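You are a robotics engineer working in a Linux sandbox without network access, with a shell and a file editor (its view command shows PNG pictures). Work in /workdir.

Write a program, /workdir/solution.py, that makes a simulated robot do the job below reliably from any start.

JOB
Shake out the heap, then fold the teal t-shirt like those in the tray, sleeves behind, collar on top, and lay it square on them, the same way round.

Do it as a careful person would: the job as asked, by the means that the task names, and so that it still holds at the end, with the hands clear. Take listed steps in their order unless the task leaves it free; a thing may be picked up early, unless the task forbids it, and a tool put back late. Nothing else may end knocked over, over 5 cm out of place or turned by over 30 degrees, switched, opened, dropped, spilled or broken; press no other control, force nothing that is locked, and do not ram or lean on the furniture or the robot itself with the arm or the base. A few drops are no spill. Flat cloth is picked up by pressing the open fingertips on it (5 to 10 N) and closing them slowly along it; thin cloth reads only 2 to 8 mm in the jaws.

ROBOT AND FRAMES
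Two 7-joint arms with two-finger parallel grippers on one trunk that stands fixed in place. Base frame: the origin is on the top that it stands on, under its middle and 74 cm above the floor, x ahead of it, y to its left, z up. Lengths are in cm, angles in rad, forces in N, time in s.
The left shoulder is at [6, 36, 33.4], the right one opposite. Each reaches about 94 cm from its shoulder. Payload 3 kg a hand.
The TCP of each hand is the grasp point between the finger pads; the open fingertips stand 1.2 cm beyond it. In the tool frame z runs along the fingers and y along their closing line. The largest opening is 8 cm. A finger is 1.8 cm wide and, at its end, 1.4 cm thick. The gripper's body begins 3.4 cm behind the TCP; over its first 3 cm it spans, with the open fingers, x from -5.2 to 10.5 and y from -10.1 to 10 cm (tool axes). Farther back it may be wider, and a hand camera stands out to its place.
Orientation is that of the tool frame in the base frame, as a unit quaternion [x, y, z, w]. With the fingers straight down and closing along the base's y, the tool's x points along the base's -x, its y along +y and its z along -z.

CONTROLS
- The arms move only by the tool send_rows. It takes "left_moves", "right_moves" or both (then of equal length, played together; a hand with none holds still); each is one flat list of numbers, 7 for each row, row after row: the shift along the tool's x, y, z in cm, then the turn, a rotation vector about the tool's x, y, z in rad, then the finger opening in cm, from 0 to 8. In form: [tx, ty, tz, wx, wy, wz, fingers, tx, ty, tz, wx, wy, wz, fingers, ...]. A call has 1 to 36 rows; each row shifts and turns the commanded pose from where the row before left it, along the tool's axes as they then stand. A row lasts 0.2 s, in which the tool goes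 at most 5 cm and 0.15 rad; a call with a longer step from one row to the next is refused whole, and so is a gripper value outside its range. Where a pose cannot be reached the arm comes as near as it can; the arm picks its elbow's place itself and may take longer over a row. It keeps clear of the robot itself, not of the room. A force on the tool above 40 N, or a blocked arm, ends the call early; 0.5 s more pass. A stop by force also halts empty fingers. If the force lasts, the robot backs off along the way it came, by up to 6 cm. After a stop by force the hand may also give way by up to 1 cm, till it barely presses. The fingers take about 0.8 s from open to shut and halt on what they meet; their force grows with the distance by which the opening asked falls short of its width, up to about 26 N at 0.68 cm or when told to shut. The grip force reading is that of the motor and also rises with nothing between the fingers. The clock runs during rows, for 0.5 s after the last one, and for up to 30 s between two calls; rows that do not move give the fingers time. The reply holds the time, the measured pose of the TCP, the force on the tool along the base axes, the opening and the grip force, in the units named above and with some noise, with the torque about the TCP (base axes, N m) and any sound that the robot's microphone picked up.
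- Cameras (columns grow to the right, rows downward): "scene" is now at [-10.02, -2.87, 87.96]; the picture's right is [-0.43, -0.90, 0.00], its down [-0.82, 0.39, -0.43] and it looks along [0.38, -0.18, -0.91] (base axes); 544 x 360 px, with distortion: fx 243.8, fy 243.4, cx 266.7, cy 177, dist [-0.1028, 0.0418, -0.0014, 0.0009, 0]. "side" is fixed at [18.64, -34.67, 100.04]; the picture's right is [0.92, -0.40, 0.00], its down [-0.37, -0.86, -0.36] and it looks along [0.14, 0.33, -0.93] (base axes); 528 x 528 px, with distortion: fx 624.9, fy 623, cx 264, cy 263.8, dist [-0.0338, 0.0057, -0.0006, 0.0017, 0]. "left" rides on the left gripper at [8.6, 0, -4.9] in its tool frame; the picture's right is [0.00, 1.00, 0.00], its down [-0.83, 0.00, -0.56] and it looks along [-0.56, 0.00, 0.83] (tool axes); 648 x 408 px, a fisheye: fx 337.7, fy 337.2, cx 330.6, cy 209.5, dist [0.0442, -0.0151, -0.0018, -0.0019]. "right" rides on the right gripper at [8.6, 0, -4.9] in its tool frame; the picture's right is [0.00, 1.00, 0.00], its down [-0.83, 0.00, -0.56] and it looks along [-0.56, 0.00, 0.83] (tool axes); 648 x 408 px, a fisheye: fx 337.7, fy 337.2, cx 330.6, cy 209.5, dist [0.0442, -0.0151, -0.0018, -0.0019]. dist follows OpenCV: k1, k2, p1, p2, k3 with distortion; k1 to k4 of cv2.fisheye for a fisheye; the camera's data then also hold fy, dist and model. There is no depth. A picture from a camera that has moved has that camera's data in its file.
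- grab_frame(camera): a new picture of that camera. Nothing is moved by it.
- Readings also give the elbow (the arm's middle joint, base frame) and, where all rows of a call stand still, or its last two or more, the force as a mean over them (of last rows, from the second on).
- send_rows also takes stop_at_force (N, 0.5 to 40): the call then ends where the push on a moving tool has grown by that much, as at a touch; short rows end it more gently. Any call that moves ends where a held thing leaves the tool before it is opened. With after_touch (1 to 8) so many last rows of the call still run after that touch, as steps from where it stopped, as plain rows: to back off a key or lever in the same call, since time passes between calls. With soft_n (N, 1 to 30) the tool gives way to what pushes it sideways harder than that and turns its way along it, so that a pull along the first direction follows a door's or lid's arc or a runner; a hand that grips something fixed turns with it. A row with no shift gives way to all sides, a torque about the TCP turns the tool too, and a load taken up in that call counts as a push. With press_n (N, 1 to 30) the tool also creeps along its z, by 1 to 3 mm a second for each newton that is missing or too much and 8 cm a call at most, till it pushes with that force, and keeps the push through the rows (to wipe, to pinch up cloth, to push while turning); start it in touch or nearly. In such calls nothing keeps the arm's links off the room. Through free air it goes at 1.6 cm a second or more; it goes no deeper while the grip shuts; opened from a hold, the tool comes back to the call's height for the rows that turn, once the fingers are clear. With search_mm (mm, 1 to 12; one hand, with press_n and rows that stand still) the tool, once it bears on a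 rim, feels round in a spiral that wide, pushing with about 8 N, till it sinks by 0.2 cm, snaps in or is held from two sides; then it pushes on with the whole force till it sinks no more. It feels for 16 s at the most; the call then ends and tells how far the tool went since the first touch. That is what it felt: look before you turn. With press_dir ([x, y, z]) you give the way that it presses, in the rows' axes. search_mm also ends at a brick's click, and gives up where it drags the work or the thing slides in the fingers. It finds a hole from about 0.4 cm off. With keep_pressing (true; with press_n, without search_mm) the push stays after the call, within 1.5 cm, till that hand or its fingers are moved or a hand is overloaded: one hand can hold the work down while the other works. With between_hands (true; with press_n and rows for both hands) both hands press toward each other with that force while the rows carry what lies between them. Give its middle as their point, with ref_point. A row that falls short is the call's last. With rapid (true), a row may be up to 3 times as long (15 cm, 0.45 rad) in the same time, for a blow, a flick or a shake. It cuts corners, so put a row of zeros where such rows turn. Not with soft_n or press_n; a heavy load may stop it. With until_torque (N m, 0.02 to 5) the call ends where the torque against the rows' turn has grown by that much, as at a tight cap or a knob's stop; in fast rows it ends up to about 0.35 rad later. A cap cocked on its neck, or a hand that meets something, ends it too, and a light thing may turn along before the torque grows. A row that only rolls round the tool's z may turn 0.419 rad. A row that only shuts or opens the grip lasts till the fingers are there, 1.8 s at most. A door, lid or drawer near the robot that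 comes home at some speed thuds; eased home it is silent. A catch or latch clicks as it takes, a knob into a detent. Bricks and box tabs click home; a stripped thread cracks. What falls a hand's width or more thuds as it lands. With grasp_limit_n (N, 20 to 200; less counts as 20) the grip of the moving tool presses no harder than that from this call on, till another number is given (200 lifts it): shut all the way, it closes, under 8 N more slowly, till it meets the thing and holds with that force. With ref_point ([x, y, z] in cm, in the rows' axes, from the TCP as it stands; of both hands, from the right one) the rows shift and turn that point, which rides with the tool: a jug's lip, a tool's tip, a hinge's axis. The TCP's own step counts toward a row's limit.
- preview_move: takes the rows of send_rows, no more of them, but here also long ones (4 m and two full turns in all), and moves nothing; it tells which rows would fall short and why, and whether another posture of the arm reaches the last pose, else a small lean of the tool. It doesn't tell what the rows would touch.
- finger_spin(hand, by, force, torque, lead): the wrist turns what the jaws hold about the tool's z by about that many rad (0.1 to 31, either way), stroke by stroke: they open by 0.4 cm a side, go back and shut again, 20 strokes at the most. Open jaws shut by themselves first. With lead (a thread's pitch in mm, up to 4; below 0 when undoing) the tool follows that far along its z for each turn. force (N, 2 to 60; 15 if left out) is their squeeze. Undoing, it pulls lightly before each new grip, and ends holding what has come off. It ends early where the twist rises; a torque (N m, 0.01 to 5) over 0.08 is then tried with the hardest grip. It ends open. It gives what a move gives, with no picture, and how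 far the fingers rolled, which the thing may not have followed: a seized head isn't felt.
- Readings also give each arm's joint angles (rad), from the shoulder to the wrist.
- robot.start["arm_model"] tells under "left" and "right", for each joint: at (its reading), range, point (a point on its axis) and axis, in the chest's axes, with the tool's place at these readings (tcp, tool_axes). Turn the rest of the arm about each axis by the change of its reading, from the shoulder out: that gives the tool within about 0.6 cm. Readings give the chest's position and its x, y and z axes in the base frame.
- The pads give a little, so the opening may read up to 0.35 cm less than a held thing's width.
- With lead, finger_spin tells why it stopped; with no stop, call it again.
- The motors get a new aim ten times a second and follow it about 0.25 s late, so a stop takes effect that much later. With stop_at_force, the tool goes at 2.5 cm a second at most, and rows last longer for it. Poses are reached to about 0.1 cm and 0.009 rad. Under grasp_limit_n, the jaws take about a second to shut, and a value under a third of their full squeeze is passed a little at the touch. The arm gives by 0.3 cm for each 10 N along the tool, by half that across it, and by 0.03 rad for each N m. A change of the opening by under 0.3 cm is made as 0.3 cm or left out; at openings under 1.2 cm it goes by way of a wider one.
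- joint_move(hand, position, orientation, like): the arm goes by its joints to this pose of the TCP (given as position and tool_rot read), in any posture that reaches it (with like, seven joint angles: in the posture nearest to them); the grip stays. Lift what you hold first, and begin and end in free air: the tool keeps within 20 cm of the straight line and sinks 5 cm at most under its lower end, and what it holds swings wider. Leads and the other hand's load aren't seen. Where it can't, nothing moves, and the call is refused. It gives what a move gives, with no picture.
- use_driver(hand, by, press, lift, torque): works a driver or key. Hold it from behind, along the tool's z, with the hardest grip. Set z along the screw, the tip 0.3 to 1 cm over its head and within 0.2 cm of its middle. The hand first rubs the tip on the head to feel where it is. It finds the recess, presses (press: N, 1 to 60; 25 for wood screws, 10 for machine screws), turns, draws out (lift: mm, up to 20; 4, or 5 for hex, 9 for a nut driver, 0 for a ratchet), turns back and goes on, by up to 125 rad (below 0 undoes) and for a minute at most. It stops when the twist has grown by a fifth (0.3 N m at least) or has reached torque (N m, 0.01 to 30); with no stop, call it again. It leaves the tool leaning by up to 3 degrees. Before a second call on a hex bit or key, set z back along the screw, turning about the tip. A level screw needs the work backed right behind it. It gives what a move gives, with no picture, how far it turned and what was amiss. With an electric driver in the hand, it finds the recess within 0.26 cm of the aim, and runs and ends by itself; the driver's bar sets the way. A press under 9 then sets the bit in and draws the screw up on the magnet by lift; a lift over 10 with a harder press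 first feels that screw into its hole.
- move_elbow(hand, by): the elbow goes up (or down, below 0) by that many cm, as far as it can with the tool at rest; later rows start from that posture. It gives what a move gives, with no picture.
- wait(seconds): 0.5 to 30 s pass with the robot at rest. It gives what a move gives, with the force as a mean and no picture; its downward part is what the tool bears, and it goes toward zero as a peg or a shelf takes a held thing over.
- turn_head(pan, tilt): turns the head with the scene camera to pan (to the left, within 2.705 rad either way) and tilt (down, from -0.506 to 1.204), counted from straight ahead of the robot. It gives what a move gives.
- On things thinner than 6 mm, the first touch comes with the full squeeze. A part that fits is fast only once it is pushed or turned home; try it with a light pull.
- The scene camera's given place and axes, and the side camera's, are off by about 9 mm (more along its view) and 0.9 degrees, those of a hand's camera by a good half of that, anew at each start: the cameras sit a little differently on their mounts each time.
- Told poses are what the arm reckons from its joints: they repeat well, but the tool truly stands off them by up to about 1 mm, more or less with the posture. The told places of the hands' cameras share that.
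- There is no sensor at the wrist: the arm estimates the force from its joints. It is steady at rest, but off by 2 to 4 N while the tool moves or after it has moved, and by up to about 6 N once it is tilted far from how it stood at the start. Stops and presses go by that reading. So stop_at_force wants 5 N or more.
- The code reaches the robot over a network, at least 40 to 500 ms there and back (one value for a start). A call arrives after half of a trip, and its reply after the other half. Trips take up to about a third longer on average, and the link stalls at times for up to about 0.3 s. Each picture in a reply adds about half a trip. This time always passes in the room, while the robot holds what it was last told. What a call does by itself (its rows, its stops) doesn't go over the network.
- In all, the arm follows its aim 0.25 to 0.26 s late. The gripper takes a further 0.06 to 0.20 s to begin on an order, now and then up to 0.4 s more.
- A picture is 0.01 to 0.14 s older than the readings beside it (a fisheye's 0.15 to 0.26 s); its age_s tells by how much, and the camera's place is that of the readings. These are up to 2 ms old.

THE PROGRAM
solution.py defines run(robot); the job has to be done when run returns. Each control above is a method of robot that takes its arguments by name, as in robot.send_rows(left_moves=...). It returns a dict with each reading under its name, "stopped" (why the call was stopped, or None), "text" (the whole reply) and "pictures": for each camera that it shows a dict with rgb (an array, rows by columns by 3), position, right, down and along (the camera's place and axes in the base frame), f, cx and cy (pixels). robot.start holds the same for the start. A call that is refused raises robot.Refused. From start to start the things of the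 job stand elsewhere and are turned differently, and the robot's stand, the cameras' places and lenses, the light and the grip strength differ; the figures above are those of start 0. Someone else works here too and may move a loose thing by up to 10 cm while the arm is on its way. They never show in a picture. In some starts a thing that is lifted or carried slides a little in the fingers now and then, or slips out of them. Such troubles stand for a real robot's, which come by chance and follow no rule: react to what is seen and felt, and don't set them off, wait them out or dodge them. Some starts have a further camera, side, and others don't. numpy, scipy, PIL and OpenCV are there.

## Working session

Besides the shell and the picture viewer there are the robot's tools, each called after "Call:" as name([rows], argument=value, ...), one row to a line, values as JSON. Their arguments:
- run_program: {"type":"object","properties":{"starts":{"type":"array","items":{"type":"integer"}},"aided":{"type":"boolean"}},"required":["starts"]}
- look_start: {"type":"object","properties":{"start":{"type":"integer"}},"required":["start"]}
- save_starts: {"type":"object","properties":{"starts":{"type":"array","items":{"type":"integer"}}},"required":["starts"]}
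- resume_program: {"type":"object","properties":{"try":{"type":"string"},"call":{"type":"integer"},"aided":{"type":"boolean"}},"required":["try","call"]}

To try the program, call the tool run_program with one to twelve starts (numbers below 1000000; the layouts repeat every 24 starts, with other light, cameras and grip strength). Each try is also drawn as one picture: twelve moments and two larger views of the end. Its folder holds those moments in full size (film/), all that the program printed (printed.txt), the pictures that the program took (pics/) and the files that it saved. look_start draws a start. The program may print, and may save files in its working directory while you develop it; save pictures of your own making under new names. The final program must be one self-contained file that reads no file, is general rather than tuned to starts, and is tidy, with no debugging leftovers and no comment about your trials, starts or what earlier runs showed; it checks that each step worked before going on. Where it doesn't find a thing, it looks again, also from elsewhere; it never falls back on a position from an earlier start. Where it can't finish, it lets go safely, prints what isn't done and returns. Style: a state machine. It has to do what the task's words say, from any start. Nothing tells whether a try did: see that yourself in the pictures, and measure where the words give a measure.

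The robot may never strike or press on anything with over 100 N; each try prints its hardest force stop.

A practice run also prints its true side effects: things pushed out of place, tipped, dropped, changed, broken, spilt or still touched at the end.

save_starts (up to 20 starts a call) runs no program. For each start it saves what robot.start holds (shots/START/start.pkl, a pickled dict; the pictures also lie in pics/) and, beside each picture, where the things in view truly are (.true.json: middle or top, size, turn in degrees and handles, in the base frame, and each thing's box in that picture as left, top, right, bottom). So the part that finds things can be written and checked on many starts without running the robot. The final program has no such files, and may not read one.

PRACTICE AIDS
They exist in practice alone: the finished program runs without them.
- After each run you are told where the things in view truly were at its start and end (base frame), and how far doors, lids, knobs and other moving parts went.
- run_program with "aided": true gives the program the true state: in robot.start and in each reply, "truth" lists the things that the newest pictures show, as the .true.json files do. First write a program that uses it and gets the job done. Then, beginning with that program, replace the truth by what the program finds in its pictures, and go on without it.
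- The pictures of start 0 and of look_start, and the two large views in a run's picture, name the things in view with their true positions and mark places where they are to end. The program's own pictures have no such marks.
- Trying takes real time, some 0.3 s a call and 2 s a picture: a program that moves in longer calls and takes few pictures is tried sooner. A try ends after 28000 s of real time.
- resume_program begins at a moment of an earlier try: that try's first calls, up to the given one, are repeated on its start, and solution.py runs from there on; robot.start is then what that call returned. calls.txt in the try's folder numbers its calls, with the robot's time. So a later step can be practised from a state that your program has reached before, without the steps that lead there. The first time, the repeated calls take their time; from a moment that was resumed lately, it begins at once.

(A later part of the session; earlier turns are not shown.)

```bash
cd /workdir && cat dev/job.py
```

```text
def find_neck(patch, origin, angle):
    """Refines where the neckline of a shirt with this hem lies: its dip and the misfit."""
    origin, angle, misfit = patch.fit(NECK_SHAPE, origin, angle)
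    return local_frame(origin, angle)[0](NECK_DIP), misfit


def box_of(patch, angle):
    """The rectangle round a folded shirt that points about this way: middle, angle, width and length."""
    to_local = local_frame(patch.middle, angle)[1]
    uv = to_local(patch.outline)
    low, high = uv[:, 1].min(), uv[:, 1].max()
    flanks = [uv[(uv[:, 1] > low + 4) & (uv[:, 1] < high - 4) & (uv[:, 0] * s > 0)] for s in (1, -1)]
    if min(map(len, flanks)) < 10:
        raise Setback("the shirt has no straight sides")
    lines = [np.polyfit(flank[:, 1], flank[:, 0], 1) for flank in flanks]
    slope, offset = np.mean(lines, 0)
    origin = local_frame(patch.middle, angle)[0]([offset, 0])
    to_base, to_local = local_frame(origin, angle + np.arctan(slope))
    low, high = np.quantile(to_local(patch.outline)[:, 1], [0.02, 0.98])
    return to_base([0, (low + high) / 2]), wrap(angle + np.arctan(slope)), lines[0][1] - lines[1][1], high - low


def sighting(view, patch):
    """The picture and the pixel at which it shows the middle of this patch's print."""
    return view.picture, project(view.picture, np.array([*patch.motif.mean(0), view.height]), view.mount)


def reprojection(sightings, point, mount):
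    return np.ravel([project(picture, point, mount) - pixel for picture, pixel in sightings])


def calibrate(sightings, guess):
    """The camera's shift and turn on its bracket, and the place of a mark, from its pixels in several pictures."""
    def misfit(p):
        return np.concatenate([reprojection(sightings, p[6:], p[:6]) / 0.6, p[:3] / [0.3, 0.3, 0.7], p[3:6] / 0.006,
                               (p[6:] - guess) / 2.0])
    p = least_squares(misfit, [0, 0, 0, 0, 0, 0, *guess], x_scale=[1, 1, 1, 0.02, 0.02, 0.02, 1, 1, 1]).x
    log("calibrate", p[:3], p[3:6] * 57.3, p[6:], misfit(p)[:2 * len(sightings)] * 0.6)  #D
    return p[:6], p[6:]


# ---------------------------------------------------------------- two hands

PARKED = np.array([41.0, -76.0, 28.0, 0.2, 0.0, 0.0])
APART = {"left": np.array([46.0, 30.0, 28.0, -0.8, 0.0, 0.0]), "right": PARKED}


def clearance(poses):
    """How near the two arms come to each other, as seen from above."""
    left, right = (np.vstack([np.linspace(SHOULDER[s], poses[s][:3] - HAND_LENGTH * finger_axis(poses[s][4:]), 16),
                              poses[s][:3]])[:, :2] for s in SIDES)
    return np.linalg.norm(left[:, None] - right, axis=-1).min()


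def tightness(poses, swings):
    """By how much the arms pass nearer to each other in these swings than is safe or than they stand at the ends."""
    gaps = []
    for side, goal in swings:
        gaps += [clearance({**poses, side: pose}) for pose in np.linspace(poses[side], goal, 9)]
        poses = {**poses, side: goal}
    return max(round(min(26.0, gaps[0], gaps[-1]) - min(gaps) - 1.0), 0)


def raised(poses, rise):
    """These poses this much higher, and as much farther ahead as the arms need for that."""
    def added_strain(option):
        return round(sum(max(pose_strain(s, option[s]) - pose_strain(s, poses[s]), 0) for s in poses), 1)
    return min(({s: p + [ahead, 0, rise, 0, 0, 0] for s, p in poses.items()} for ahead in range(16)), key=added_strain)


def bar_poses(x, y, z, angle, half, lean=0.0):
    """Both hands facing each other across the point x, y, z, the line between them square to angle."""
    out = half * heading(angle + np.pi / 2)
    return easy_poses({s: ([*([x, y] + SIGN[s] * out), z], angle - SIGN[s] * np.pi / 2) for s in SIDES},
                      lean=lean * heading(angle))


def facing(left, right):
    """Pinch spots for two hands that face each other and close across the line between them."""
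    angle = angle_of(left - right) - np.pi / 2
    return {"left": (left, wrap(angle) - np.pi / 2), "right": (right, wrap(angle) + np.pi / 2)}


def cramped(spots):
    """Grows as a hand has to work nearer to its own shoulder."""
    return -min(np.linalg.norm(spots[s][0] - SHOULDER[s][:2]) for s in SIDES)


def pairings(a, b):
    """The ways to share two points between the hands without crossing the arms, the roomiest first."""
    return sorted((facing(left, right) for left, right in ((a, b), (b, a)) if left[1] - right[1] > -8), key=cramped)


def pinch_poses(spots, height):
    """The hands' poses for pinching at these spots, or None where an arm cannot stand so."""
    poses = easy_poses({s: ([*point, height], yaw) for s, (point, yaw) in spots.items()}, level=True)
    if any(pose_strain(s, p) > 1.2 or abs(p[3] - middle_yaw(s, p)) > 2.7 for s, p in poses.items()):
        log("strained", poses)  #D
        return None
    return poses


# ---------------------------------------------------------------- the job

NEAREST = 21.0               # both hands can work side by side from this far ahead
VIEW_RANGE = np.array([[30.0, -22.0], [55.0, 12.0]])      # where the left camera can look straight down from high up
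HELD_GAP = 0.1               # the jaws read at least this with cloth in them
MOST_HANGS, MOST_MISSES, TIME_LIMIT = 12, 9, 1800.0
TIME_LIMIT = 450.0  #D


class Job:
    """Each state does one step, checks it and returns the next state."""

    def __init__(self, robot):
        self.robot = robot
        self.arms = Arms(robot)
        self.mount = np.zeros(6)
        self.pile_middle = self.pile_angle = self.pile_size = self.pile_print = None
        self.pile_top = 4.0
        self.lane = None                    # y of the line along which the shirt is laid out
        self.edge = NEAREST + 43.0          # x at which the table ends
        self.sight = self.shirt = None      # the newest view with the shirt in it, and its patch there
        self.axis = None                    # its hem's middle and the way to its collar
        self.handle = None                  # a corner to hang it from, and the way inward from there
        self.grips = None                   # where the hands let go of it last
        self.front_up = False
        self.hangs = self.lays = self.pulls = self.misses = 0
        self.failed = self.trouble = None   # the last state that failed, and why

    @property
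    def near(self):
        """The x at which the hem is to lie."""
        return np.clip(self.edge - 41.0, NEAREST, NEAREST + 2.5)

    @property
    def collar_hangs(self):
        """Whether the collar of the spread shirt hangs over the table's end, out of sight."""
        return self.axis[0][0] + NECK_PEAK[1] > self.edge + 3.5

    def beyond_pile(self, points):
        """How far these points lie outside the pile's outline."""
        uv = local_frame(self.pile_middle, self.pile_angle)[1](points)
        return np.max(np.abs(uv) - np.array(self.pile_size) / 2, axis=-1)

    # ------------------------------------------------------------ moving

    def move(self, paths, **options):
        if not self.arms.move(paths, **options):
            raise Setback(self.arms.read["stopped"] or "a pose was out of reach")

    def reach(self, goal):
        """Swings the arms to these poses in the order that keeps them farthest apart; tells whether there was a way."""
        orders = [list(goal.items())]
        if len(goal) == 2:
            orders += [orders[0][::-1]] + [[(b, APART[b]), (a, goal[a]), (b, goal[b])] for a, b in (SIDES, SIDES[::-1])]
        orders.sort(key=lambda swings: tightness({s: self.arms.pose(s) for s in SIDES}, swings))
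        return any(all(self.arms.swing(side, pose) for side, pose in swings) for swings in orders)

    def travel(self, goal):
        if not self.reach(goal):
            raise Miss("there is no way for the arms")

    def pinch(self, choices, opening, height=2.2, doubt=0.0):
        """Pinches the cloth at the first set of spots within reach, feeling down for it by up to doubt."""
        for spots in choices:
            low = pinch_poses(spots, height)
            if low is None:
                continue
            descent = {s: [raised(low, rise)[s] for rise in (8.0, 3.0, 0.0)] for s in spots}
            if self.reach(raised(low, 12.0)) and self.arms.can_move(descent):
                break
        else:
            raise Miss("no place to pinch is within reach")
        self.move(descent, step=4.2, opening=opening)
        self.close_on_cloth(spots, opening, 7 + int(3 * doubt))
        say(self.arms, "pinched")  #D
        self.arms.move({s: [self.arms.pose(s) + [0, 0, 1.2, 0, 0, 0]] for s in spots})
        if min(self.arms.gap(s) for s in spots) < HELD_GAP:
            raise Miss("the pinch caught no cloth")

    def close_on_cloth(self, sides, opening, rests):
        """Presses the open fingertips down and closes them slowly; after a stop by force, goes on from there."""
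        for _ in range(4):
            steps = [opening] * rests + list(np.arange(opening, 0, -0.45)[1:]) if opening > 1.2 else []
            if self.arms.fingers(sides, steps + [0, 0, 0], press_n=5):
                return
            opening, rests = min(self.arms.gap(s) for s in sides), 2
        raise Miss("the pinch was stopped")

    def check_hold(self, sides):
        if min(self.arms.gap(s) for s in sides) < HELD_GAP:
            raise Setback("the cloth has left the fingers")

    def lift(self, sides, rise):
        self.move({s: [p] for s, p in raised({s: self.arms.pose(s) for s in sides}, rise).items()})

    def release(self, sides, opening=3.5):
        self.arms.fingers(sides, [opening] * 4)
        self.lift(sides, 11.0)

    def shake(self, sides):
        self.move({s: [self.arms.pose(s) - [0, 0, d, 0, 0, 0] for d in (9, 9, 0, 0)] * 2 for s in sides},
                  step=14.0, rapid=True, rest=1)
        self.check_hold(sides)

    def bar(self):
        """The station of the two hands: x, y, z, angle, half their span and lean."""
        left, right = (self.arms.pose(s) for s in SIDES)
        across = left[:2] - right[:2]
        angle = wrap(angle_of(across) - np.pi / 2)
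        return np.array([*(left + right)[:3] / 2, angle, np.linalg.norm(across) / 2, (left + right)[4:] @ heading(angle) / 2])

    def carry(self, stations, step=4.6, **options):
        """Takes both hands through these stations as if they held a bar."""
        chain, samples = np.vstack([self.bar(), stations]), []
        for a, b in zip(chain, chain[1:]):
            length = np.linalg.norm(b[:3] - a[:3]) + abs(b[3] - a[3]) * b[4] + abs(b[4] - a[4])
            samples += list(np.linspace(a, b, int(max(length / step, abs(b[3] - a[3]) / 0.12)) + 2)[1:])
        poses = [bar_poses(*station) for station in samples]
        self.move({s: [p[s] for p in poses] for s in SIDES}, **options)

    def let_go(self):
        """Sets down whatever the hands still hold, in the middle of the table, and lifts them clear."""
        arms = self.arms
        shut = [s for s in SIDES if arms.opening[s] < 1]
        holding = [s for s in shut if arms.gap(s) >= HELD_GAP and arms.pose(s)[2] > 6]
        try:
            for side in set(shut) - set(holding):
                arms.fingers([side], [4.0] * 4)
            for side in SIDES:
                pose = arms.pose(side)
                if side not in holding and pose[2] < 12:
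                    pose[:2] += 4.0 * unit((pose - arms.pose(OTHER[side]))[:2])
                    arms.move({side: [raised({side: pose}, 11.0)[side]]}, 2.5)
            if len(holding) == 2:
                half = self.bar()[4]
                self.carry([(56, self.lane, 40, 0, half, 0), (32, self.lane, 5, 0, half, 0)])
            elif holding:
                side, free = holding[0], OTHER[holding[0]]
                self.lift([side], max(40.0 - arms.pose(side)[2], 0))
                self.travel({free: APART[free]})
                self.move({side: [easy_pose(side, [44, self.lane + SIGN[side] * y, z], -SIGN[side] * np.pi / 2)
                                  for y, z in ((-12, 46), (14, 6))]})
        finally:
            if holding:
                self.release(holding, 4.0)

    # ------------------------------------------------------------ looking

    def view(self, side, plane):
        before = self.arms.read[side + "_position"]  #D
        self.arms.read = self.robot.wait(seconds=0.5)
        if np.linalg.norm(np.subtract(before, self.arms.read[side + "_position"])) > 0.05: log("unsettled", np.subtract(before, self.arms.read[side + "_position"]))  #D
        reply = self.robot.grab_frame(camera=side)
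        truth(reply)  #D
        return TopView(reply["pictures"][side], plane, self.mount if side == "left" else np.zeros(6))

    def look(self, target, height, plane=0.4, yaw=0.0, slant=0.0):
        self.travel({"right": PARKED, "left": viewing_pose("left", target, height, yaw, slant)})
        return self.view("left", plane)

    def loose_patch(self, view, least=150):
        """The largest teal patch that is not just the pile."""
        for patch in view.patches:
            if patch.area > least and (np.linalg.norm(patch.middle - self.pile_middle) > 14 or patch.area > 640):
                return patch
        return None

    def find_shirt(self, near, height=60.0):
        """Looks at the shirt from above; where it is missed or cut off, looks again from elsewhere."""
        places, patch = [(x, y) for y in VIEW_RANGE[:, 1] for x in VIEW_RANGE[:, 0]], None
        for _ in range(6):
            self.sight = self.look(near, height)
            patch = self.loose_patch(self.sight)
            if patch is not None:
                middle = np.clip((patch.points.min(0) + patch.points.max(0)) / 2, *VIEW_RANGE)
                if not patch.cut or np.linalg.norm(middle - near) < 1.5:
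                    break
                near, height = middle, 62.0
            elif places:
                near = np.array(places.pop(0))
            else:
                break
        if patch is None:
            raise Setback("the shirt is not to be seen on the table")
        self.shirt = patch
        return patch

    def pile_patch(self, view):
        """The patch that looks like a folded shirt with its print on top."""
        piles = [p for p in view.patches if 250 < p.area < 560 and p.motif_area > 8 and not p.cut
                 and p.area > 0.9 * cv2.contourArea(cv2.convexHull(p.outline.astype(np.float32)))]
        return max(piles, key=lambda p: p.middle[1], default=None)

    def measure_pile(self, patch):
        angle = angle_of(patch.motif.mean(0) - patch.middle)
        for _ in range(3):
            self.pile_middle, angle, *self.pile_size = box_of(patch, angle)
        self.pile_angle, self.pile_print = angle, patch.motif.mean(0)
        log("pile", self.pile_middle, np.degrees(angle), np.array(self.pile_size), patch.area, patch.motif.mean(0) - self.pile_middle)  #D

    def find_pile(self, near):
        """Looks at the pile from straight above, searching for it first if need be; returns that view."""
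< truncated lines 307-443 >
...d at two far corners, toward the robot, so that its other corners show."""
        self.lay(1.5, 26.0, [(self.near + 41.7, 37.0), (self.near + 7.7, 3.0)])
        self.grips = [self.arms.pose(s)[:2] for s in SIDES]
        return self.inspect

    def lies_flat(self):
        """Whether the shirt lies spread in its place; if so, its axis is set from hem and neck."""
        origin, angle = self.axis
        tips = np.array([self.sleeve_tip(s) for s in (1, -1)])
        log("tips", tips)  #D
        if not (-2 < origin[0] - self.near < 4 and tips[:, 0].min() > 21.0 and tips[:, 1].min() > 29.0):
            return False
        if not self.collar_hangs:
            neck, misfit = find_neck(self.shirt, origin, angle)
            skew, length = local_frame(origin, angle)[1](neck)
            log("neck", skew, length, misfit)  #D
            if misfit > 1.0 or abs(skew) > 3 or not -2.0 < length - NECK_DIP[1] < 2.2:
                return False
            angle = angle_of(neck - origin)
        shoulders = local_frame(origin, angle)[0]([(u, min(38.5, self.edge - origin[0] - 0.5)) for u in (10, -10)])
        self.axis = origin, angle
        return self.shirt.depth(shoulders).min() > 0

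    def inspect(self):
        """Looks at how the shirt lies and chooses what to do with it."""
        try:
            patch = self.find_shirt(np.array([self.near + 22, self.lane]))
        except Setback:
            return self.check
        origin, angle, misfit = find_hem(patch)
        log("inspect area", patch.area, "cut", patch.cut, "hem", origin, np.degrees(wrap(angle)), misfit, "motif", patch.motif_area, "edge", self.edge)  #D
        self.axis, self.front_up = (origin, wrap(angle)), patch.motif_area > 4
        if self.beyond_pile(patch.points).min() < 0:
            return self.shake_out
        if self.follow_pile(self.sight.picture):
            self.choose_lane()
        hem_shows = misfit < 0.75 and patch.area > 650
        if hem_shows and not self.front_up and abs(wrap(angle)) < 0.25:
            if self.lies_flat():
                return self.fold_left
            if origin[0] > self.near + 2 and self.pulls < 2 and self.misses < 3:
                return self.draw_flat
        if self.lays > 4 or self.misses > 2 or not (hem_shows or self.grips):
            return self.shake_out
        return self.take_sleeves if hem_shows else self.take_corners

    def take_corners(self):
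        """Takes the sleeve that hung lowest and the one that was held; hangs the shirt anew if they do not show."""
        corners = self.shirt.corners()
        across = heading(angle_of(self.grips[0] - self.grips[1]) + np.pi / 2)
        held = [min(corners, key=lambda c: np.linalg.norm(c[0] - grip) - 3 * c[2]) for grip in self.grips]
        lowest = max(corners, key=lambda c: abs((c[0] - held[0][0]) @ across) + 4 * c[2])
        hem, sleeve = sorted(held, key=lambda c: np.linalg.norm(c[0] - lowest[0]))
        misfit = abs(np.linalg.norm(lowest[0] - sleeve[0]) - 48.0) + 0.6 * abs(np.linalg.norm(lowest[0] - hem[0]) - 32.0)
        log("corners", misfit, hem[0], sleeve[0], lowest[0])  #D
        if misfit > 6.0 or self.shirt.area < 780:
            return self.shake_out
        self.pinch(pairings(*(point + (1.7 + 0.5 * self.misses) * inward for point, inward, _ in (sleeve, lowest))), 4.0)
        return self.lay_out

    def take_sleeves(self):
        """Takes the shirt's left sleeve with the left hand and its right one with the other; else hangs it anew."""
        origin, angle = self.axis
        to_base = local_frame(origin, angle)[0]
        side = -1 if self.front_up or abs(angle) > 2.0 else 1
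        inset = (1.0 + 0.3 * self.misses) * np.array([1.6, 0.7])
        left, right = (to_base((self.sleeve_tip(s) - inset) * [s, 1]) for s in (side, -side))
        if left[1] - right[1] < 5:
            inward = unit(right - left)
            self.handle = left - 2.0 * inward, inward
            return self.shake_out
        self.pinch([facing(left, right)], 4.0)
        return self.lay_out

    def lay_out(self):
        """Lays the shirt, held by its sleeves, away from the robot, hem first and back up.
        The last stretch draws back, so that the collar comes to lie beyond the sleeves."""
        end = np.clip(self.edge - 3.0, NEAREST + 33.0, self.near + 36.5)
        self.lay(0.8, 23.4, [(end - 27.0, 37.0), (end + 3.0, 14.5), (end + 2.5, 9.0), (end, 3.0)])
        return self.inspect

    def hem_corner(self, side):
        """Where to pinch a corner of the hem: side 1 is to the left of the way to the collar, -1 to the right."""
        to_base = local_frame(*self.axis)[0]
        inward = unit(to_base([-side, 1]) - to_base([0, 0]))
        outside = to_base([side * HEM_CORNER[0], 0]) - 2 * inward
        corner = self.shirt.outline[np.argmin(np.linalg.norm(self.shirt.outline - outside, axis=1))]
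        return corner + (2.1 + 0.4 * self.misses) * inward

    def sleeve_tip(self, side):
        """The outermost point of a sleeve: how far it lies to its side and up from the hem."""
        uv = local_frame(*self.axis)[1](self.shirt.outline) * [side, 1]
        return uv[np.argmax(uv @ [1, 0.45])]

    def draw_flat(self):
        """Lifts the hem till the pleats fall out of the body, and draws it back to its place."""
        slack = np.clip(CUFF_HIGH[1] - np.mean([self.sleeve_tip(s)[1] for s in (1, -1)]), 0, 14)
        self.pinch([facing(self.hem_corner(1), self.hem_corner(-1))], 3.5)
        self.pulls += 1
        x, y, _, angle, half, _ = self.bar()
        top = np.clip(self.edge - 33.0, 25.0, 32.0)
        ahead, line = top - 3.5 - slack, self.shirt.middle[1]
        track = [(x + ahead, top), (self.near + 11.0, 12.0), (self.near + 4.0, 3.0), (self.near + 2.0, 2.8)]
        self.carry([(x + 0.5 * ahead, y, 12.0, angle, half, 0)] + [(x, line, z, 0, half, 0) for x, z in track], 3.5, rest=1)
        self.check_hold(SIDES)
        self.release(SIDES)
        self.misses = 0
        return self.inspect

    def fold_side(self, side):
        """Folds one side with its sleeve onto the back."""
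        origin, angle = self.axis
        to_base = local_frame(origin, angle)[0]
        crease = self.pile_size[0] / 2 + 0.3
        far, near = SIDES[::side]
        inset = 0.4 * self.misses
        grips = {far: self.sleeve_tip(side) - [1.5 + inset, 1.0], near: np.array([14.4 - inset, 2.0 + inset])}
        log("side", side, grips[far])  #D
        self.pinch([{s: (to_base(grips[s] * [side, 1]), angle) for s in SIDES}], 3.5)
        paths = {}
        for hand in SIDES:
            (u, v), short = grips[hand], 1.7 if hand == far else 1.2
            flap = u - crease
            paths[hand] = [np.array([*to_base([side * (crease + a * flap + b * short), v]), z + c * flap, angle, 0, 0])
                           for a, b, z, c in ((0.6, 0, 1.5, 0.6), (-0.1, 0.2, 1.5, 0.75), (-0.7, 0.7, 2, 0.4), (-1, 1, 2.8, 0))]
        self.move(paths, step=2.5, rest=1)
        self.check_hold(SIDES)
        self.release(SIDES, 3.0)
        self.misses = 0

    def fold_left(self):
        self.fold_side(1)
        return self.fold_right

    def fold_right(self):
        """Makes sure that the left side lies folded, and folds the right one."""
        origin, angle = self.axis
        patch = self.find_shirt(origin + 22 * heading(angle), 56.0)
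        origin, angle, misfit = patch.fit(RIGHT_HEM_SHAPE if self.collar_hangs else HALF_FOLDED_SHAPE, origin, angle)
        reach = local_frame(origin, angle)[1](patch.outline)[:, 0].max()
        log("half", origin - self.axis[0], np.degrees(angle - self.axis[1]), misfit, reach)  #D
        if misfit > 0.9 or reach > self.pile_size[0] / 2 + 3.5:
            raise Setback("the left side is not folded in")
        self.axis = origin, angle
        self.fold_side(-1)
        return self.fold_hem

    def measure(self, near, height):
        """Looks at the partly folded shirt: finds its near end, and tells its width, length and what sticks out."""
        patch = self.find_shirt(near, height)
        middle, angle, width, length = box_of(patch, self.axis[1])
        to_base, to_local = local_frame(middle, angle)
        u, v = to_local(patch.outline).T
        start = np.median(v[(np.abs(u) < 7.5) & (v < 0)])
        self.axis = to_base([0, start]), angle
        log("measure", *self.axis, "width", width, "length", v.max() - start, "out", np.abs(u).max() - width / 2)  #D
        return width, v.max() - start, np.abs(u).max() - width / 2

    def fold_hem(self):
        """Makes sure that both sides lie folded, and folds the hem up to the shoulders.
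        A collar that hangs over the table's end is drawn in first, by lifting the hem straight up."""
        width, length, sticking_out = self.measure(self.axis[0] + 22 * heading(self.axis[1]), 56.0)
        length = NECK_PEAK[1] + 1.0 if self.collar_hangs else length
        if abs(width - self.pile_size[0] - 1.5) > 2.3 or abs(length - NECK_PEAK[1]) > 3 or sticking_out > 2.0:
            raise Setback("the sides are not folded neatly")
        origin, angle = self.axis
        to_base = local_frame(origin, angle)[0]
        half, inset = width / 2 - 2.0, 2.2 + 0.4 * self.misses
        self.pinch([facing(to_base([half, inset]), to_base([-half, inset]))], 4.5, 2.6, 0.4)
        end = min(2 * (length - self.pile_size[1]) - 5.0, length - 3.7)
        drawn, start = (5.0, (inset, 14.0)) if self.collar_hangs else (0.0, (0.15 * end, 8.0))
        self.carry([(*to_base([0, start[0]]), start[1], angle, half, 0)], 1.0)
        arc = [(0.35, 13, 0), (0.57, 13.5, -0.1), (0.8, 9, -0.25), (1.0, 4.2, -0.3)]
        self.carry([(*to_base([0, a * end - drawn]), z, angle, half, lean) for a, z, lean in arc], 3.0, rest=1)
        say(self.arms, "landed")  #D
        self.check_hold(SIDES)
        self.release(SIDES, 3.5)
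        self.axis, self.misses = (to_base([0, length / 2 - drawn]), angle), 0
        return self.stack

    def stack(self):
        """Lifts the packet by its fold and lays it on the pile, turned over so that the collar is on top."""
        self.find_pile(self.pile_middle)
        strip_angle = self.axis[1]
        width, length, sticking_out = self.measure(self.axis[0] + 11 * heading(strip_angle), 38.0)
        if self.axis[0][0] + length > self.edge + 3.0:
            length = max(length, self.pile_size[1])
        if abs(width - self.pile_size[0] - 1.5) > 2.5 or abs(length - self.pile_size[1] - 1.0) > 3.5 or sticking_out > 2.0:
            raise Setback("the hem is not folded up neatly")
        origin, angle = self.axis[0], (self.axis[1] + strip_angle) / 2
        to_base = local_frame(origin, angle)[0]
        half = width / 2 - 2.0
        self.pinch([facing(to_base([half, 2.0]), to_base([-half, 2.0]))], 5.0, 3.0, 0.8)
        self.carry([(*to_base([0, v]), z, angle, half, 0) for v, z in ((3, 8), (9, 18), (14, 25), (14, 31))], 3.5)
        self.check_hold(SIDES)
        for station in np.linspace(self.bar(), self.over_pile(half, -15.7, 25.5, -0.3), 4)[1:]:
            self.carry([station], 3.5)
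            self.arms.raise_elbows()
        if self.follow_pile(self.view("left", self.pile_top).picture):
            self.carry([self.over_pile(half, -15.7, 25.5, -0.3)], 3.5, rest=2)
        self.check_hold(SIDES)
        track = (-15.0, 21.5, -0.3), (-10.3, 17.5, -0.3), (-3.2, 10.5, -0.2), (2.7, 5.0, -0.1), (7.5, 3.2, 0.0)
        self.carry([self.over_pile(half, *point) for point in track], 2.5, rest=1)
        say(self.arms, "stacked")  #D
        self.arms.fingers(SIDES, [3.5] * 3)
        self.carry([self.over_pile(half, 8.8, z) for z in (4.4, 12.0)], 2.0)
        self.misses = 0
        return self.check

    def over_pile(self, half, ahead, above, lean=0.0):
        """The station of the hands this far ahead of the pile's middle and above its top."""
        point = self.pile_middle + ahead * heading(self.pile_angle)
        return (*point, self.pile_top + 0.9 + above, self.pile_angle, half, lean)

    def check(self):
        """Makes sure that the pile has grown by a shirt that lies square on it, the same way round."""
        sightings = []
        for shift in (-16.0, 0.0):
            view = self.look(self.pile_middle + [0, shift], 42.0, self.pile_top + 1.5)
            patch = min(view.patches, key=lambda p: np.linalg.norm(p.middle - self.pile_middle), default=None)
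            if patch is None:
                raise Setback("the pile is not to be seen")
            if patch.motif_area > 8:
                sightings.append(sighting(view, patch))
        self.shirt = patch
        if len(sightings) < 2:
            return self.shake_out
        mark = least_squares(lambda p: reprojection(sightings, p, self.mount), [*self.pile_print, self.pile_top]).x
        to_local = local_frame(self.pile_middle, self.pile_angle)[1]
        aside, along = to_local(mark[:2]) - to_local(self.pile_print)
        overhang = self.beyond_pile(patch.outline).max()
        uv = to_local(patch.outline)  #D
        log("check", uv.min(0), uv.max(0), patch.area, patch.motif_area, "print", aside, along, mark[2] - self.pile_top, "overhang", overhang)  #D
        if mark[2] < self.pile_top + 0.7 and overhang < 2.0:
            raise Setback("the shirt is neither on the table nor on the pile")
        if overhang > 3.0 or abs(aside) > 2.3 or abs(along) > 2.8:
            return self.shake_out
        pb = local_frame(self.pile_middle, self.pile_angle)[0]  #D
        self.travel({"left": np.array([*pb([-18, 0]), 16, self.pile_angle + 0.9, *(heading(self.pile_angle + 1.57) * 0.3)])}); self.robot.grab_frame(camera="left")  #D
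        return None

    def recover(self):
        """Frees the hands after a step that failed and chooses where to go on."""
        self.let_go()
        if self.lane is None:
            return self.survey
        if not isinstance(self.trouble, Miss):
            self.grips = None
        elif self.misses < 4 and self.failed in (self.fold_right, self.fold_hem, self.stack):
            return self.failed
        return self.inspect

    def step(self, state):
        """Runs one state and returns the next."""
        say(self.arms, "STATE " + state.__name__)  #D
        try:
            return state()
        except (Setback, self.robot.Refused) as trouble:
            log("SETBACK", trouble)  #D
            self.failed, self.trouble, self.misses = state, trouble, self.misses + 1
            return self.recover

    def withdraw(self):
        self.let_go()
        self.travel(APART)

    def worth_going_on(self):
        return self.hangs <= MOST_HANGS and self.misses <= MOST_MISSES and self.arms.read["clock"] < TIME_LIMIT


def run(robot):
    job = Job(robot)
    state = job.survey
    while state is not None and job.worth_going_on():
        state = job.step(state)
    if state is not None:
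        print(f"Not done: the shirt does not lie folded on the pile ({job.trouble or 'it would not lie flat'}).")
    job.step(job.withdraw)
```

```bash
cd /workdir && sed -n 300,448p dev/job.py
```

```text
        for _ in range(3):
            self.pile_middle, angle, *self.pile_size = box_of(patch, angle)
        self.pile_angle, self.pile_print = angle, patch.motif.mean(0)
        log("pile", self.pile_middle, np.degrees(angle), np.array(self.pile_size), patch.area, patch.motif.mean(0) - self.pile_middle)  #D

    def find_pile(self, near):
        """Looks at the pile from straight above, searching for it first if need be; returns that view."""
        tries = [(near, 38.0), (near, 58.0), ((52.0, 30.0), 58.0), ((34.0, 30.0), 58.0), ((44.0, 0.0), 58.0)]
        for _ in range(8):
            target, height = tries.pop(0)
            view = self.look(target, height, self.pile_top - 0.7)
            patch = self.pile_patch(view)
            if patch is not None and height < 40:
                self.measure_pile(patch)
                return view
            if patch is not None:
                tries.insert(0, (patch.middle, 38.0))
            if not tries:
                break
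        raise Miss("the pile is not to be seen")

    def follow_pile(self, picture):
        """Moves the pile's place along with its print, if this picture shows that elsewhere; tells whether it did."""
        patches = TopView(picture, self.pile_top, self.mount).patches
        marks = np.vstack([np.zeros((0, 2)), *(p.motif for p in patches)])
        marks = marks[np.linalg.norm(marks - self.pile_print, axis=1) < 15]
        if len(marks):
            marks = marks[np.linalg.norm(marks - np.median(marks, 0), axis=1) < 6]
        shift = marks.mean(0) - self.pile_print if len(marks) > 330 else np.zeros(2)
        log("follow", len(marks), shift)  #D
        if np.linalg.norm(shift) < 2.0:
            return False
        self.pile_middle, self.pile_print = self.pile_middle + shift, self.pile_print + shift
        return True

    def choose_lane(self):
        """Puts the lane as near the middle as leaves the fingers room beside the tray."""
        pinches = np.array([(NEAREST + 7.0, 22.0), (NEAREST + 31.0, 24.5), (NEAREST + 38.0, 23.5)])
        self.lane = next((y for y in np.arange(-2.0, -14.0, -0.5) if self.beyond_pile(pinches + [0, y]).min() > 10), -14.0)
        log("lane", self.lane)  #D

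    # ------------------------------------------------------------ states

    def survey(self):
        """Finds the pile, learns from its print how the hand camera sits, and finds the table's end and the heap."""
        self.find_pile(np.array([45.0, 36.0]))
        sightings = []
        for shift, height, yaw, slant in ((0, 24, -1.5, 0.8), (0, 24, 1.5, 0.8), (-20, 30, 0, 0), (-8, 58, 0, 0), (0, 38, 0, 0)):
            view = self.look(self.pile_middle + [0, shift], height, self.pile_top, yaw, slant)
            patch = self.pile_patch(view)
            if patch is not None and np.linalg.norm(patch.motif.mean(0) - self.pile_print) < 4.5:
                sightings.append(sighting(view, patch))
        if len(sightings) < 3:
            raise Setback("the pile did not stay in view")
        self.mount, mark = calibrate(sightings, np.array([*self.pile_print, self.pile_top]))
        self.pile_top = mark[2]
        self.find_pile(self.pile_middle)
        self.choose_lane()
        self.edge = self.look(np.array([56.0, self.lane]), 50.0, 0.0).table_end(self.lane)
        log("edge", self.edge)  #D
        self.find_shirt(np.array([34.0, self.lane - 12]), 55.0)
        return self.shake_out

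    def shake_out(self):
        """Takes the shirt by one corner."""
        corners = [c[:2] for c in self.shirt.corners() if self.beyond_pile(c[0]) > 8 and c[0][0] < self.edge - 2][:5]
        if not corners:
            return self.take_back
        corners = list(np.roll(corners, -self.misses, axis=0))
        corners = [self.handle] + corners if self.handle else corners
        self.handle = None
        self.pinch([{"left": (p + 2.0 * d, wrap(angle_of(d), middle_yaw("left", p), np.pi))} for p, d in corners], 4.5)
        return self.hang

    def take_back(self):
        """Takes the shirt where it lies on the pile."""
        over = self.shirt.points[self.beyond_pile(self.shirt.points) > 2]
        to_base, to_local = local_frame(self.pile_middle, self.pile_angle)
        room = np.array(self.pile_size) / 2 - 4
        offset = np.clip(to_local(over.mean(0)), -room, room) if len(over) > 100 else np.array([0, room[1]])
        self.travel({"right": PARKED})
        self.pinch([{"left": (to_base(offset * (1 - 0.5 * (self.misses % 3))), self.pile_angle - np.pi / 2)}],
                   4.5, self.pile_top + 7.0, 5.0)
        self.lift(["left"], 25.0)
        return self.hang

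    def hang(self):
        """Shakes the shirt in one hand and draws it out over the table."""
        self.hangs, self.lays, self.grips = self.hangs + 1, 0, None
        self.lift(["left"], 10.0)
        self.move({"left": [easy_pose("left", [44, -18, 56], -np.pi / 2)]})
        self.arms.raise_elbows()
        self.shake(["left"])
        self.move({"left": [easy_pose("left", [44, y, z], -np.pi / 2) for y, z in ((-27, 49), (-14, 39), (2, 25), (16, 10))]})
        self.check_hold(["left"])
        return self.take_end

    def take_end(self):
        """Takes the end that hung lowest with the other hand; if the shirt hung doubled, hangs it anew from there."""
        hand = self.arms.pose("left")[:2]
        for attempt, distance in enumerate((34, 28, 34, 22)):
            self.travel({"right": viewing_pose("right", hand - [0, distance], 36.0, 1.2, 0.3)})
            patch = self.loose_patch(self.view("right", 0.8), 40)
            if patch is None:
                continue
            end = patch.outline[np.argmax(np.linalg.norm(patch.outline - hand, axis=1))]
            inward = unit(patch.points[np.linalg.norm(patch.points - end, axis=1) < 4].mean(0) - end)
            log("tail", end, inward)  #D
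            if np.linalg.norm(end - hand) < (40.0 if self.hangs % 3 else 33.0):
                self.release(["left"])
                self.travel({"right": PARKED})
                self.shirt, self.handle = patch, (end, inward)
                return self.shake_out
            point = end + (1.8 + 0.5 * attempt) * inward
            try:
                self.pinch([{"right": (point, wrap(angle_of(hand - point), np.pi / 2))}], 4.5)
            except Miss:
                self.release(["right"])
                continue
            self.check_hold(SIDES)
            return self.open_out
        raise Setback("the shirt's end could not be taken")

    def lay(self, slack, widest, track):
        """Lifts the shirt by the two held corners, shakes it and lays it down along a track of (x, z)."""
        self.lays, self.pulls, self.grips = self.lays + 1, 0, None
        x, y, z, angle, half, _ = self.bar()
        taut = min(half + slack, widest)
        lane = self.lane - max(taut - 22.5, 0)
        self.carry([(np.clip(x, 32, 52), y, z + 9, angle, half, 0), (50, lane, 43, 0, taut, 0)], rest=1)
        self.check_hold(SIDES)
        self.arms.raise_elbows()
        self.shake(SIDES)
        say(self.arms, "up")  #D
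        stations = [(x, lane, z, 0, taut, 0) for x, z in track]
        self.carry(stations[:1], rest=3)
        self.carry(stations[1:], rest=1)
        say(self.arms, "laid")  #D
        self.check_hold(SIDES)
        self.release(SIDES)
        self.misses = 0

    def open_out(self):
        """Lays the shirt, held at two far corners, toward the robot, so that its other corners show."""
        self.lay(1.5, 26.0, [(self.near + 41.7, 37.0), (self.near + 7.7, 3.0)])
        self.grips = [self.arms.pose(s)[:2] for s in SIDES]
        return self.inspect

    def lies_flat(self):
```

```bash
cd /workdir && cat dev/vision.py dev/dbg.py; cat exp.py; cat tmp/sm.py tmp/q.py tmp/fin.py; ls; ls tries 2>/dev/null | tail -30
```

```text
# ---------------------------------------------------------------- seeing

CAMERA_AT = np.array([8.6, 0.0, -4.9])
CLEAR_ROWS = 0.70            # share of a hand picture that lies above the fingers
CLEAR_MIDDLE = 0.435         # angle between the fingers and the middle of that share
MAP_LOW, MAP_HIGH, MAP_SCALE = np.array([4.0, -56.0]), np.array([78.0, 72.0]), 5.0


def project(picture, points, mount=np.zeros(6)):
    """Pixels of base-frame points in a hand picture; mount is the camera's shift and turn on its bracket."""
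    axes = np.array([picture["right"], picture["down"], picture["along"]])
    d = ((points - np.asarray(picture["position"])) @ axes.T - mount[:3]) @ Rotation.from_rotvec(mount[3:]).as_matrix()
    radius = np.maximum(np.hypot(d[..., 0], d[..., 1]), 1e-9)
    angle = np.arctan2(radius, d[..., 2])
    scale = angle * np.polyval([*picture["dist"][::-1], 1.0], np.minimum(angle, 1.3) ** 2) / radius
    return np.stack([picture["cx"] + picture["f"] * d[..., 0] * scale,
                     picture["cy"] + picture["fy"] * d[..., 1] * scale], -1)


def to_map(points):
    return (np.asarray(points) - MAP_LOW) * MAP_SCALE


def from_map(cells):
    return np.asarray(cells) / MAP_SCALE + MAP_LOW


def local_frame(origin, angle):
    """Functions between base points and (to the left, ahead) coordinates of a pose on the table."""
    axes = np.array([heading(angle + np.pi / 2), heading(angle)])
    return lambda uv: np.asarray(uv) @ axes + origin, lambda xy: (np.asarray(xy) - origin) @ axes.T


def dense(corners, spacing=0.5):
    """Evenly spaced points along a chain of corners."""
    corners = np.asarray(corners, float)
    run = np.concatenate([[0], np.cumsum(np.linalg.norm(np.diff(corners, axis=0), axis=1))])
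    at = np.arange(0, run[-1], spacing)
    return np.column_stack([np.interp(at, run, c) for c in corners.T])


class Patch:
    """One teal region of a top view."""

    def __init__(self, teal, white, unseen):
        self.mask = ndimage.binary_fill_holes(teal)
        self.points = from_map(np.argwhere(self.mask))
        self.area = len(self.points) / MAP_SCALE ** 2
        self.middle = self.points.mean(0)
        self.cut = bool((ndimage.binary_dilation(self.mask, iterations=2) & unseen).any())
        self.motif = from_map(np.argwhere(self.mask & ~teal & white))
        self.motif_area = len(self.motif) / MAP_SCALE ** 2
        cells = self.mask.astype(np.uint8)
        self.depths = (cv2.distanceTransform(cells, cv2.DIST_L2, 5)
                       - cv2.distanceTransform(1 - cells, cv2.DIST_L2, 5)) / MAP_SCALE
        ring = max(cv2.findContours(cells, cv2.RETR_EXTERNAL, cv2.CHAIN_APPROX_NONE)[0], key=len)[:, 0, ::-1]
        ring = ndimage.gaussian_filter1d(from_map(ring), 1.2, axis=0, mode="wrap")
        self.outline = dense(np.vstack([ring, ring[:1]]), 0.25)

    def depth(self, points):
        """How far inside the outline the points lie; below zero outside."""
        return ndimage.map_coordinates(self.depths, to_map(np.atleast_2d(points)).T, order=1, mode="nearest")

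    def corners(self):
        """Corners that stick out, as (point, direction inward, sharpness in rad), the sharpest first."""
        ring = self.outline
        sharp = np.zeros(len(ring))
        for n in (6, 14):
            back, ahead = unit(np.roll(ring, n, 0) - ring), unit(np.roll(ring, -n, 0) - ring)
            bulges = self.depth((np.roll(ring, n, 0) + np.roll(ring, -n, 0)) / 2) > 0
            sharp += np.where(bulges, np.pi - np.arccos(np.clip(np.sum(back * ahead, 1), -1, 1)), 0) / 2
        peaks = np.flatnonzero((sharp == ndimage.maximum_filter1d(sharp, 21, mode="wrap")) & (sharp >= min(0.6, sharp.max())))
        return [(ring[i], unit(back[i] + ahead[i]), sharp[i]) for i in peaks[np.argsort(-sharp[peaks])]]

    def fit(self, shape, origin, angle):
        """Lays a chain of points on the outline, from a first guess: origin, angle and the mean misfit."""
        def misfit(p):
            return self.depth(local_frame(p[:2], p[2])[0](shape))
        p = least_squares(misfit, [*origin, angle], loss="soft_l1", f_scale=0.5, x_scale=[1, 1, 0.05], max_nfev=15).x
        return p[:2], p[2], float(np.abs(misfit(p)).mean())


class TopView:
    """A hand picture redrawn as seen from straight above a level plane."""

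    def __init__(self, picture, height, mount):
        self.picture, self.height, self.mount = picture, height, mount
        size = ((MAP_HIGH - MAP_LOW) * MAP_SCALE).astype(int)
        ground = from_map(np.moveaxis(np.indices(size), 0, -1))
        pixels = project(picture, np.dstack([ground, np.full(size, height)]), mount).astype(np.float32)
        rows, columns = picture["rgb"].shape[:2]
        unseen = (pixels < 1).any(-1) | (pixels[..., 0] > columns - 2) | (pixels[..., 1] > CLEAR_ROWS * rows)
        rgb = cv2.remap(picture["rgb"], pixels[..., 0], pixels[..., 1], cv2.INTER_LINEAR).astype(np.float32)
        rgb = cv2.GaussianBlur(rgb, (0, 0), 0.9) + 1.0
        seen = rgb[~unseen][::7]
        spread = np.ptp(seen, axis=1) / seen.mean(1)
        grey = np.median(seen[spread <= max(0.25, np.quantile(spread, 0.2))], axis=0)
        self.rgb = rgb = rgb / grey
        tint = ((rgb[..., 1] + rgb[..., 2]) / 2 - rgb[..., 0]) / rgb.sum(-1)
        teal = ndimage.binary_opening((tint > 0.075) & (rgb[..., 1] > 1.15 * rgb[..., 0]) & ~unseen, iterations=2)
        white = rgb[..., 0] > 1.5 * np.median(rgb[teal, 0]) if teal.any() else teal
        self.brown = ndimage.binary_opening((tint < -0.05) & ~unseen, iterations=1)
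        self.unseen = unseen
        labels, count = ndimage.label(teal)
        areas = ndimage.sum_labels(teal, labels, np.arange(1, count + 1)) / MAP_SCALE ** 2
        self.patches = [Patch(labels == i + 1, white, unseen) for i in np.argsort(-areas)[:4] if areas[i] > 40]

    def table_end(self, lane):
        """How far ahead the table reaches along this line, as far as the view shows."""
        row, first = to_map([45.0, lane - 20]).astype(int)
        beyond = (self.brown | self.unseen)[row:, first:first + int(40 * MAP_SCALE)].mean(1) > 0.3
        return 45.0 + np.argmax(np.append(beyond, True)) / MAP_SCALE


def viewing_pose(side, target, height, yaw=0.0, slant=0.0):
    """A pose whose camera, at this height, has the target in the middle, seen at this slant or as near it as is easy."""
    poses = []
    for angle in slant + np.arange(0, 0.7, 0.04):
        pose = np.array([0, 0, 0, yaw, *(heading(yaw) * (angle - CLEAR_MIDDLE))])
        camera = [*(np.asarray(target[:2]) - heading(yaw) * height * np.tan(min(angle, 1.0))), height]
        pose[:3] = camera - tool_matrix(pose) @ CAMERA_AT
        poses.append(pose)
    return min(poses, key=lambda p: round(pose_strain(side, p), 1))


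# ---------------------------------------------------------------- the shirt's shape

# Half the outline of the flat shirt: to the side of its middle line, and up from the hem.
HEM_CORNER, ARMPIT, CUFF_LOW, CUFF_HIGH = (15.5, 0.0), (15.6, 25.3), (19.5, 25.0), (23.8, 33.5)
SHOULDER_END, NECK_PEAK, NECK_DIP = (13.0, 39.5), (5.1, 43.0), (0.0, 40.8)


def both_sides(half):
    points = dense(half, 1.0)
    return np.vstack([points, points * [-1, 1]])


HEM_SHAPE = both_sides([(0.5, 0), HEM_CORNER, (HEM_CORNER[0], 18.0)])
NECK_SHAPE = both_sides([(11.0, 40.4), NECK_PEAK, (3.0, 41.3), NECK_DIP])
RIGHT_HEM_SHAPE = HEM_SHAPE[HEM_SHAPE[:, 0] < 3]
HALF_FOLDED_SHAPE = np.vstack([RIGHT_HEM_SHAPE, NECK_SHAPE[NECK_SHAPE[:, 0] < 6]])


def find_hem(patch):
    """The best place for the hem and the sides above it: the hem's middle, the way to the collar, the misfit."""
    guesses = []
    for angle in np.arange(0, 2 * np.pi, 0.1):
        to_base, to_local = local_frame(patch.middle, angle)
        u, v = to_local(patch.outline).T
        band = u[(v >= min(v.min() + 4, v.max())) & (v < v.min() + 16)]
        origin = to_base([(band.min() + band.max()) / 2, v.min() + 0.5])
        guesses.append((np.abs(patch.depth(local_frame(origin, angle)[0](HEM_SHAPE))).mean(), angle, origin))
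    guesses.sort(key=lambda g: g[0])
    return min((patch.fit(HEM_SHAPE, origin, angle) for _, angle, origin in guesses[:4]), key=lambda f: f[2])

_T0 = time.time()
def log(*a):
    with open("log.txt", "a") as f:
        print(*[np.round(x, 2).tolist() if isinstance(x, np.ndarray) else (round(float(x), 2) if isinstance(x, (float, np.floating)) else x) for x in a], file=f)
def say(g, tag):
    r = g.read
    log(f"[{tag}] t={r['clock']} real={time.time()-_T0:.0f}", *[f"{s[0].upper()} {np.round(g.pose(s),2).tolist()} gap={r[s+'_finger_gap']} F={r[s+'_contact_force']} E={np.round(r[s+'_elbow']).tolist()}" for s in SIDES])
def truth(r, tag=""):
    for t in r.get("truth") or []:
        if t["name"] == "teal t-shirt":
            log("  TRUTH", tag, {k: t[k] for k in ("centre", "top_z", "own_corners", "neck", "lies_open") if k in t})
def snap(g, cam, tag=""):
    truth(g.robot.grab_frame(camera=cam), tag)
"""exp.py RUN START file : builds solution.py with the survey's results of that try and the experiment's run()."""
import sys,re,json
run,start,f=int(sys.argv[1]),sys.argv[2],sys.argv[3]
L=open(f'runs/{run:03d}_start{start}/log.txt').read().split('\n')
def arrs(l): return [json.loads(x) for x in re.findall(r'\[[^\]]*\]',l)]
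c=arrs([l for l in L if l.startswith('calibrate')][0]); p=[l for l in L if l.startswith('pile')][-1]
lane=float([l for l in L if l.startswith('lane')][0].split()[1]); edge=float([l for l in L if l.startswith('inspect')][0].split()[-1])
ang=float(p.split(']')[1].split()[0])
src=''.join(open(f'dev/{n}.py').read() for n in('motion','vision','job','dbg'))
src+=f'''
def restored(robot):
    if 'left_position' not in robot.start: robot.start = robot.wait(seconds=0.5)
    job = Job(robot)
    job.mount = np.array({c[0]} + [a / 57.3 for a in {c[1]}]); job.pile_top = {c[2][2]}
    job.pile_middle = np.array({arrs(p)[0]}); job.pile_angle = np.radians({ang}); job.pile_size = {arrs(p)[1]}
    job.lane, job.edge = {lane}, {edge}
    job.pile_print = job.pile_middle + {arrs(p)[2]}
    if 'left_position' not in robot.start: robot.start = robot.wait(seconds=0.5)
    job.arms.opening = {{s: 0.0 if g < 1 else g for s, g in job.arms.opening.items()}}
    return job
'''+open(f).read()
open('solution.py','w').write(src)
import sys,re
run=int(sys.argv[1])
for s in sys.argv[2:]:
    print('=====',s)
    for l in open(f'/workdir/runs/{run:03d}_start{s}/log.txt'):
        l=l.strip()
        if l.startswith('[STATE'): print('\n'+l.split(']')[0][7:],l.split()[2],end=' | ')
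        elif l.startswith(('TRUTH','[up','[laid','[landed','[stacked','calibrate','tail','unsettled','follow','pile','lane')): continue
        elif l.startswith('[pinched'): print('gaps',re.findall(r'gap=(\S+)',l),end=' ')
        else: print(l[:260],end='; ')
    print()
import sys,re,json,ast,numpy as np,glob
# q.py RUN starts... : the end state in the true frame of the pile's top shirt
run=int(sys.argv[1])
def arrs(l): return [json.loads(x) for x in re.findall(r'\[[^\]\[]*\]',l)]
for s in sys.argv[2:]:
    L=open(f'/workdir/runs/{run:03d}_start{s}/log.txt').read().split('\n')
    if not any(l.startswith('check') for l in L): continue
    T=[l for l in L if 'TRUTH' in l]
    p=[l for l in L if l.startswith('pile')][-1]; mid=np.array(arrs(p)[0]); a=np.radians(float(p.split(']')[1].split()[0]))
    ax=np.array([[-np.sin(a),np.cos(a)],[np.cos(a),np.sin(a)]])
    f=lambda q:np.round(ax@(np.array(q[:2])-mid),1).tolist()
    m=[l for l in L if l.startswith('measure')]
    c=[l for l in L if l.startswith('check')][-1]
    out=f"{s} pile {mid} {np.degrees(a):.1f} | packet {' '.join(m[-1].split()[3:])} | {c[6:]}"
    if T:
        t=ast.literal_eval(T[-1][T[-1].index('{'):])
        out+=f"\n      centre {f(t['centre'])} neck {f(t['neck'])} hems {f(t['own_corners'][0])} {f(t['own_corners'][1])} top {t['top_z']}"
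    print(out)
import sys
from stage import *
# fin.py RUN starts... : strip, packet, before stacking, on pile (top, side) for finished tries
run=int(sys.argv[1]); ims=[]; H=236
def fit(im,tag,w):
    im=im.astype(np.float32); m=np.median(im[...,1]); im=np.clip((im/m)**1.3*125,0,255).astype(np.uint8)
    s=min(w/im.shape[1],H/im.shape[0]); im=cv2.resize(im,None,fx=s,fy=s,interpolation=cv2.INTER_CUBIC)
    o=np.zeros((H,w,3),np.uint8); o[:im.shape[0],:im.shape[1]]=im[:H,:w]; cv2.putText(o,tag,(4,16),0,.5,(255,255,0),2); return o
for s in sys.argv[2:]:
    P=pics(run,s,'left'); rd=lambda f:cv2.imread(f)[...,::-1]
    ims.append(np.hstack([fit(rd(f)[b[1]:b[3],b[0]:b[2]],s+':'+f.split('/')[-1][:3],w) for f,b,w in ((P[-7],(240,0,420,290),150),(P[-5],(200,10,460,290),220),(P[-4],(0,0,648,408),375),(P[-2],(190,30,470,270),275),(P[-1],(170,60,560,380),290))]))
sheet(ims,1)
__pycache__
build.sh
dev
ex
exp.py
old
pics
runs
shots
solution.py
start0
tmp
```

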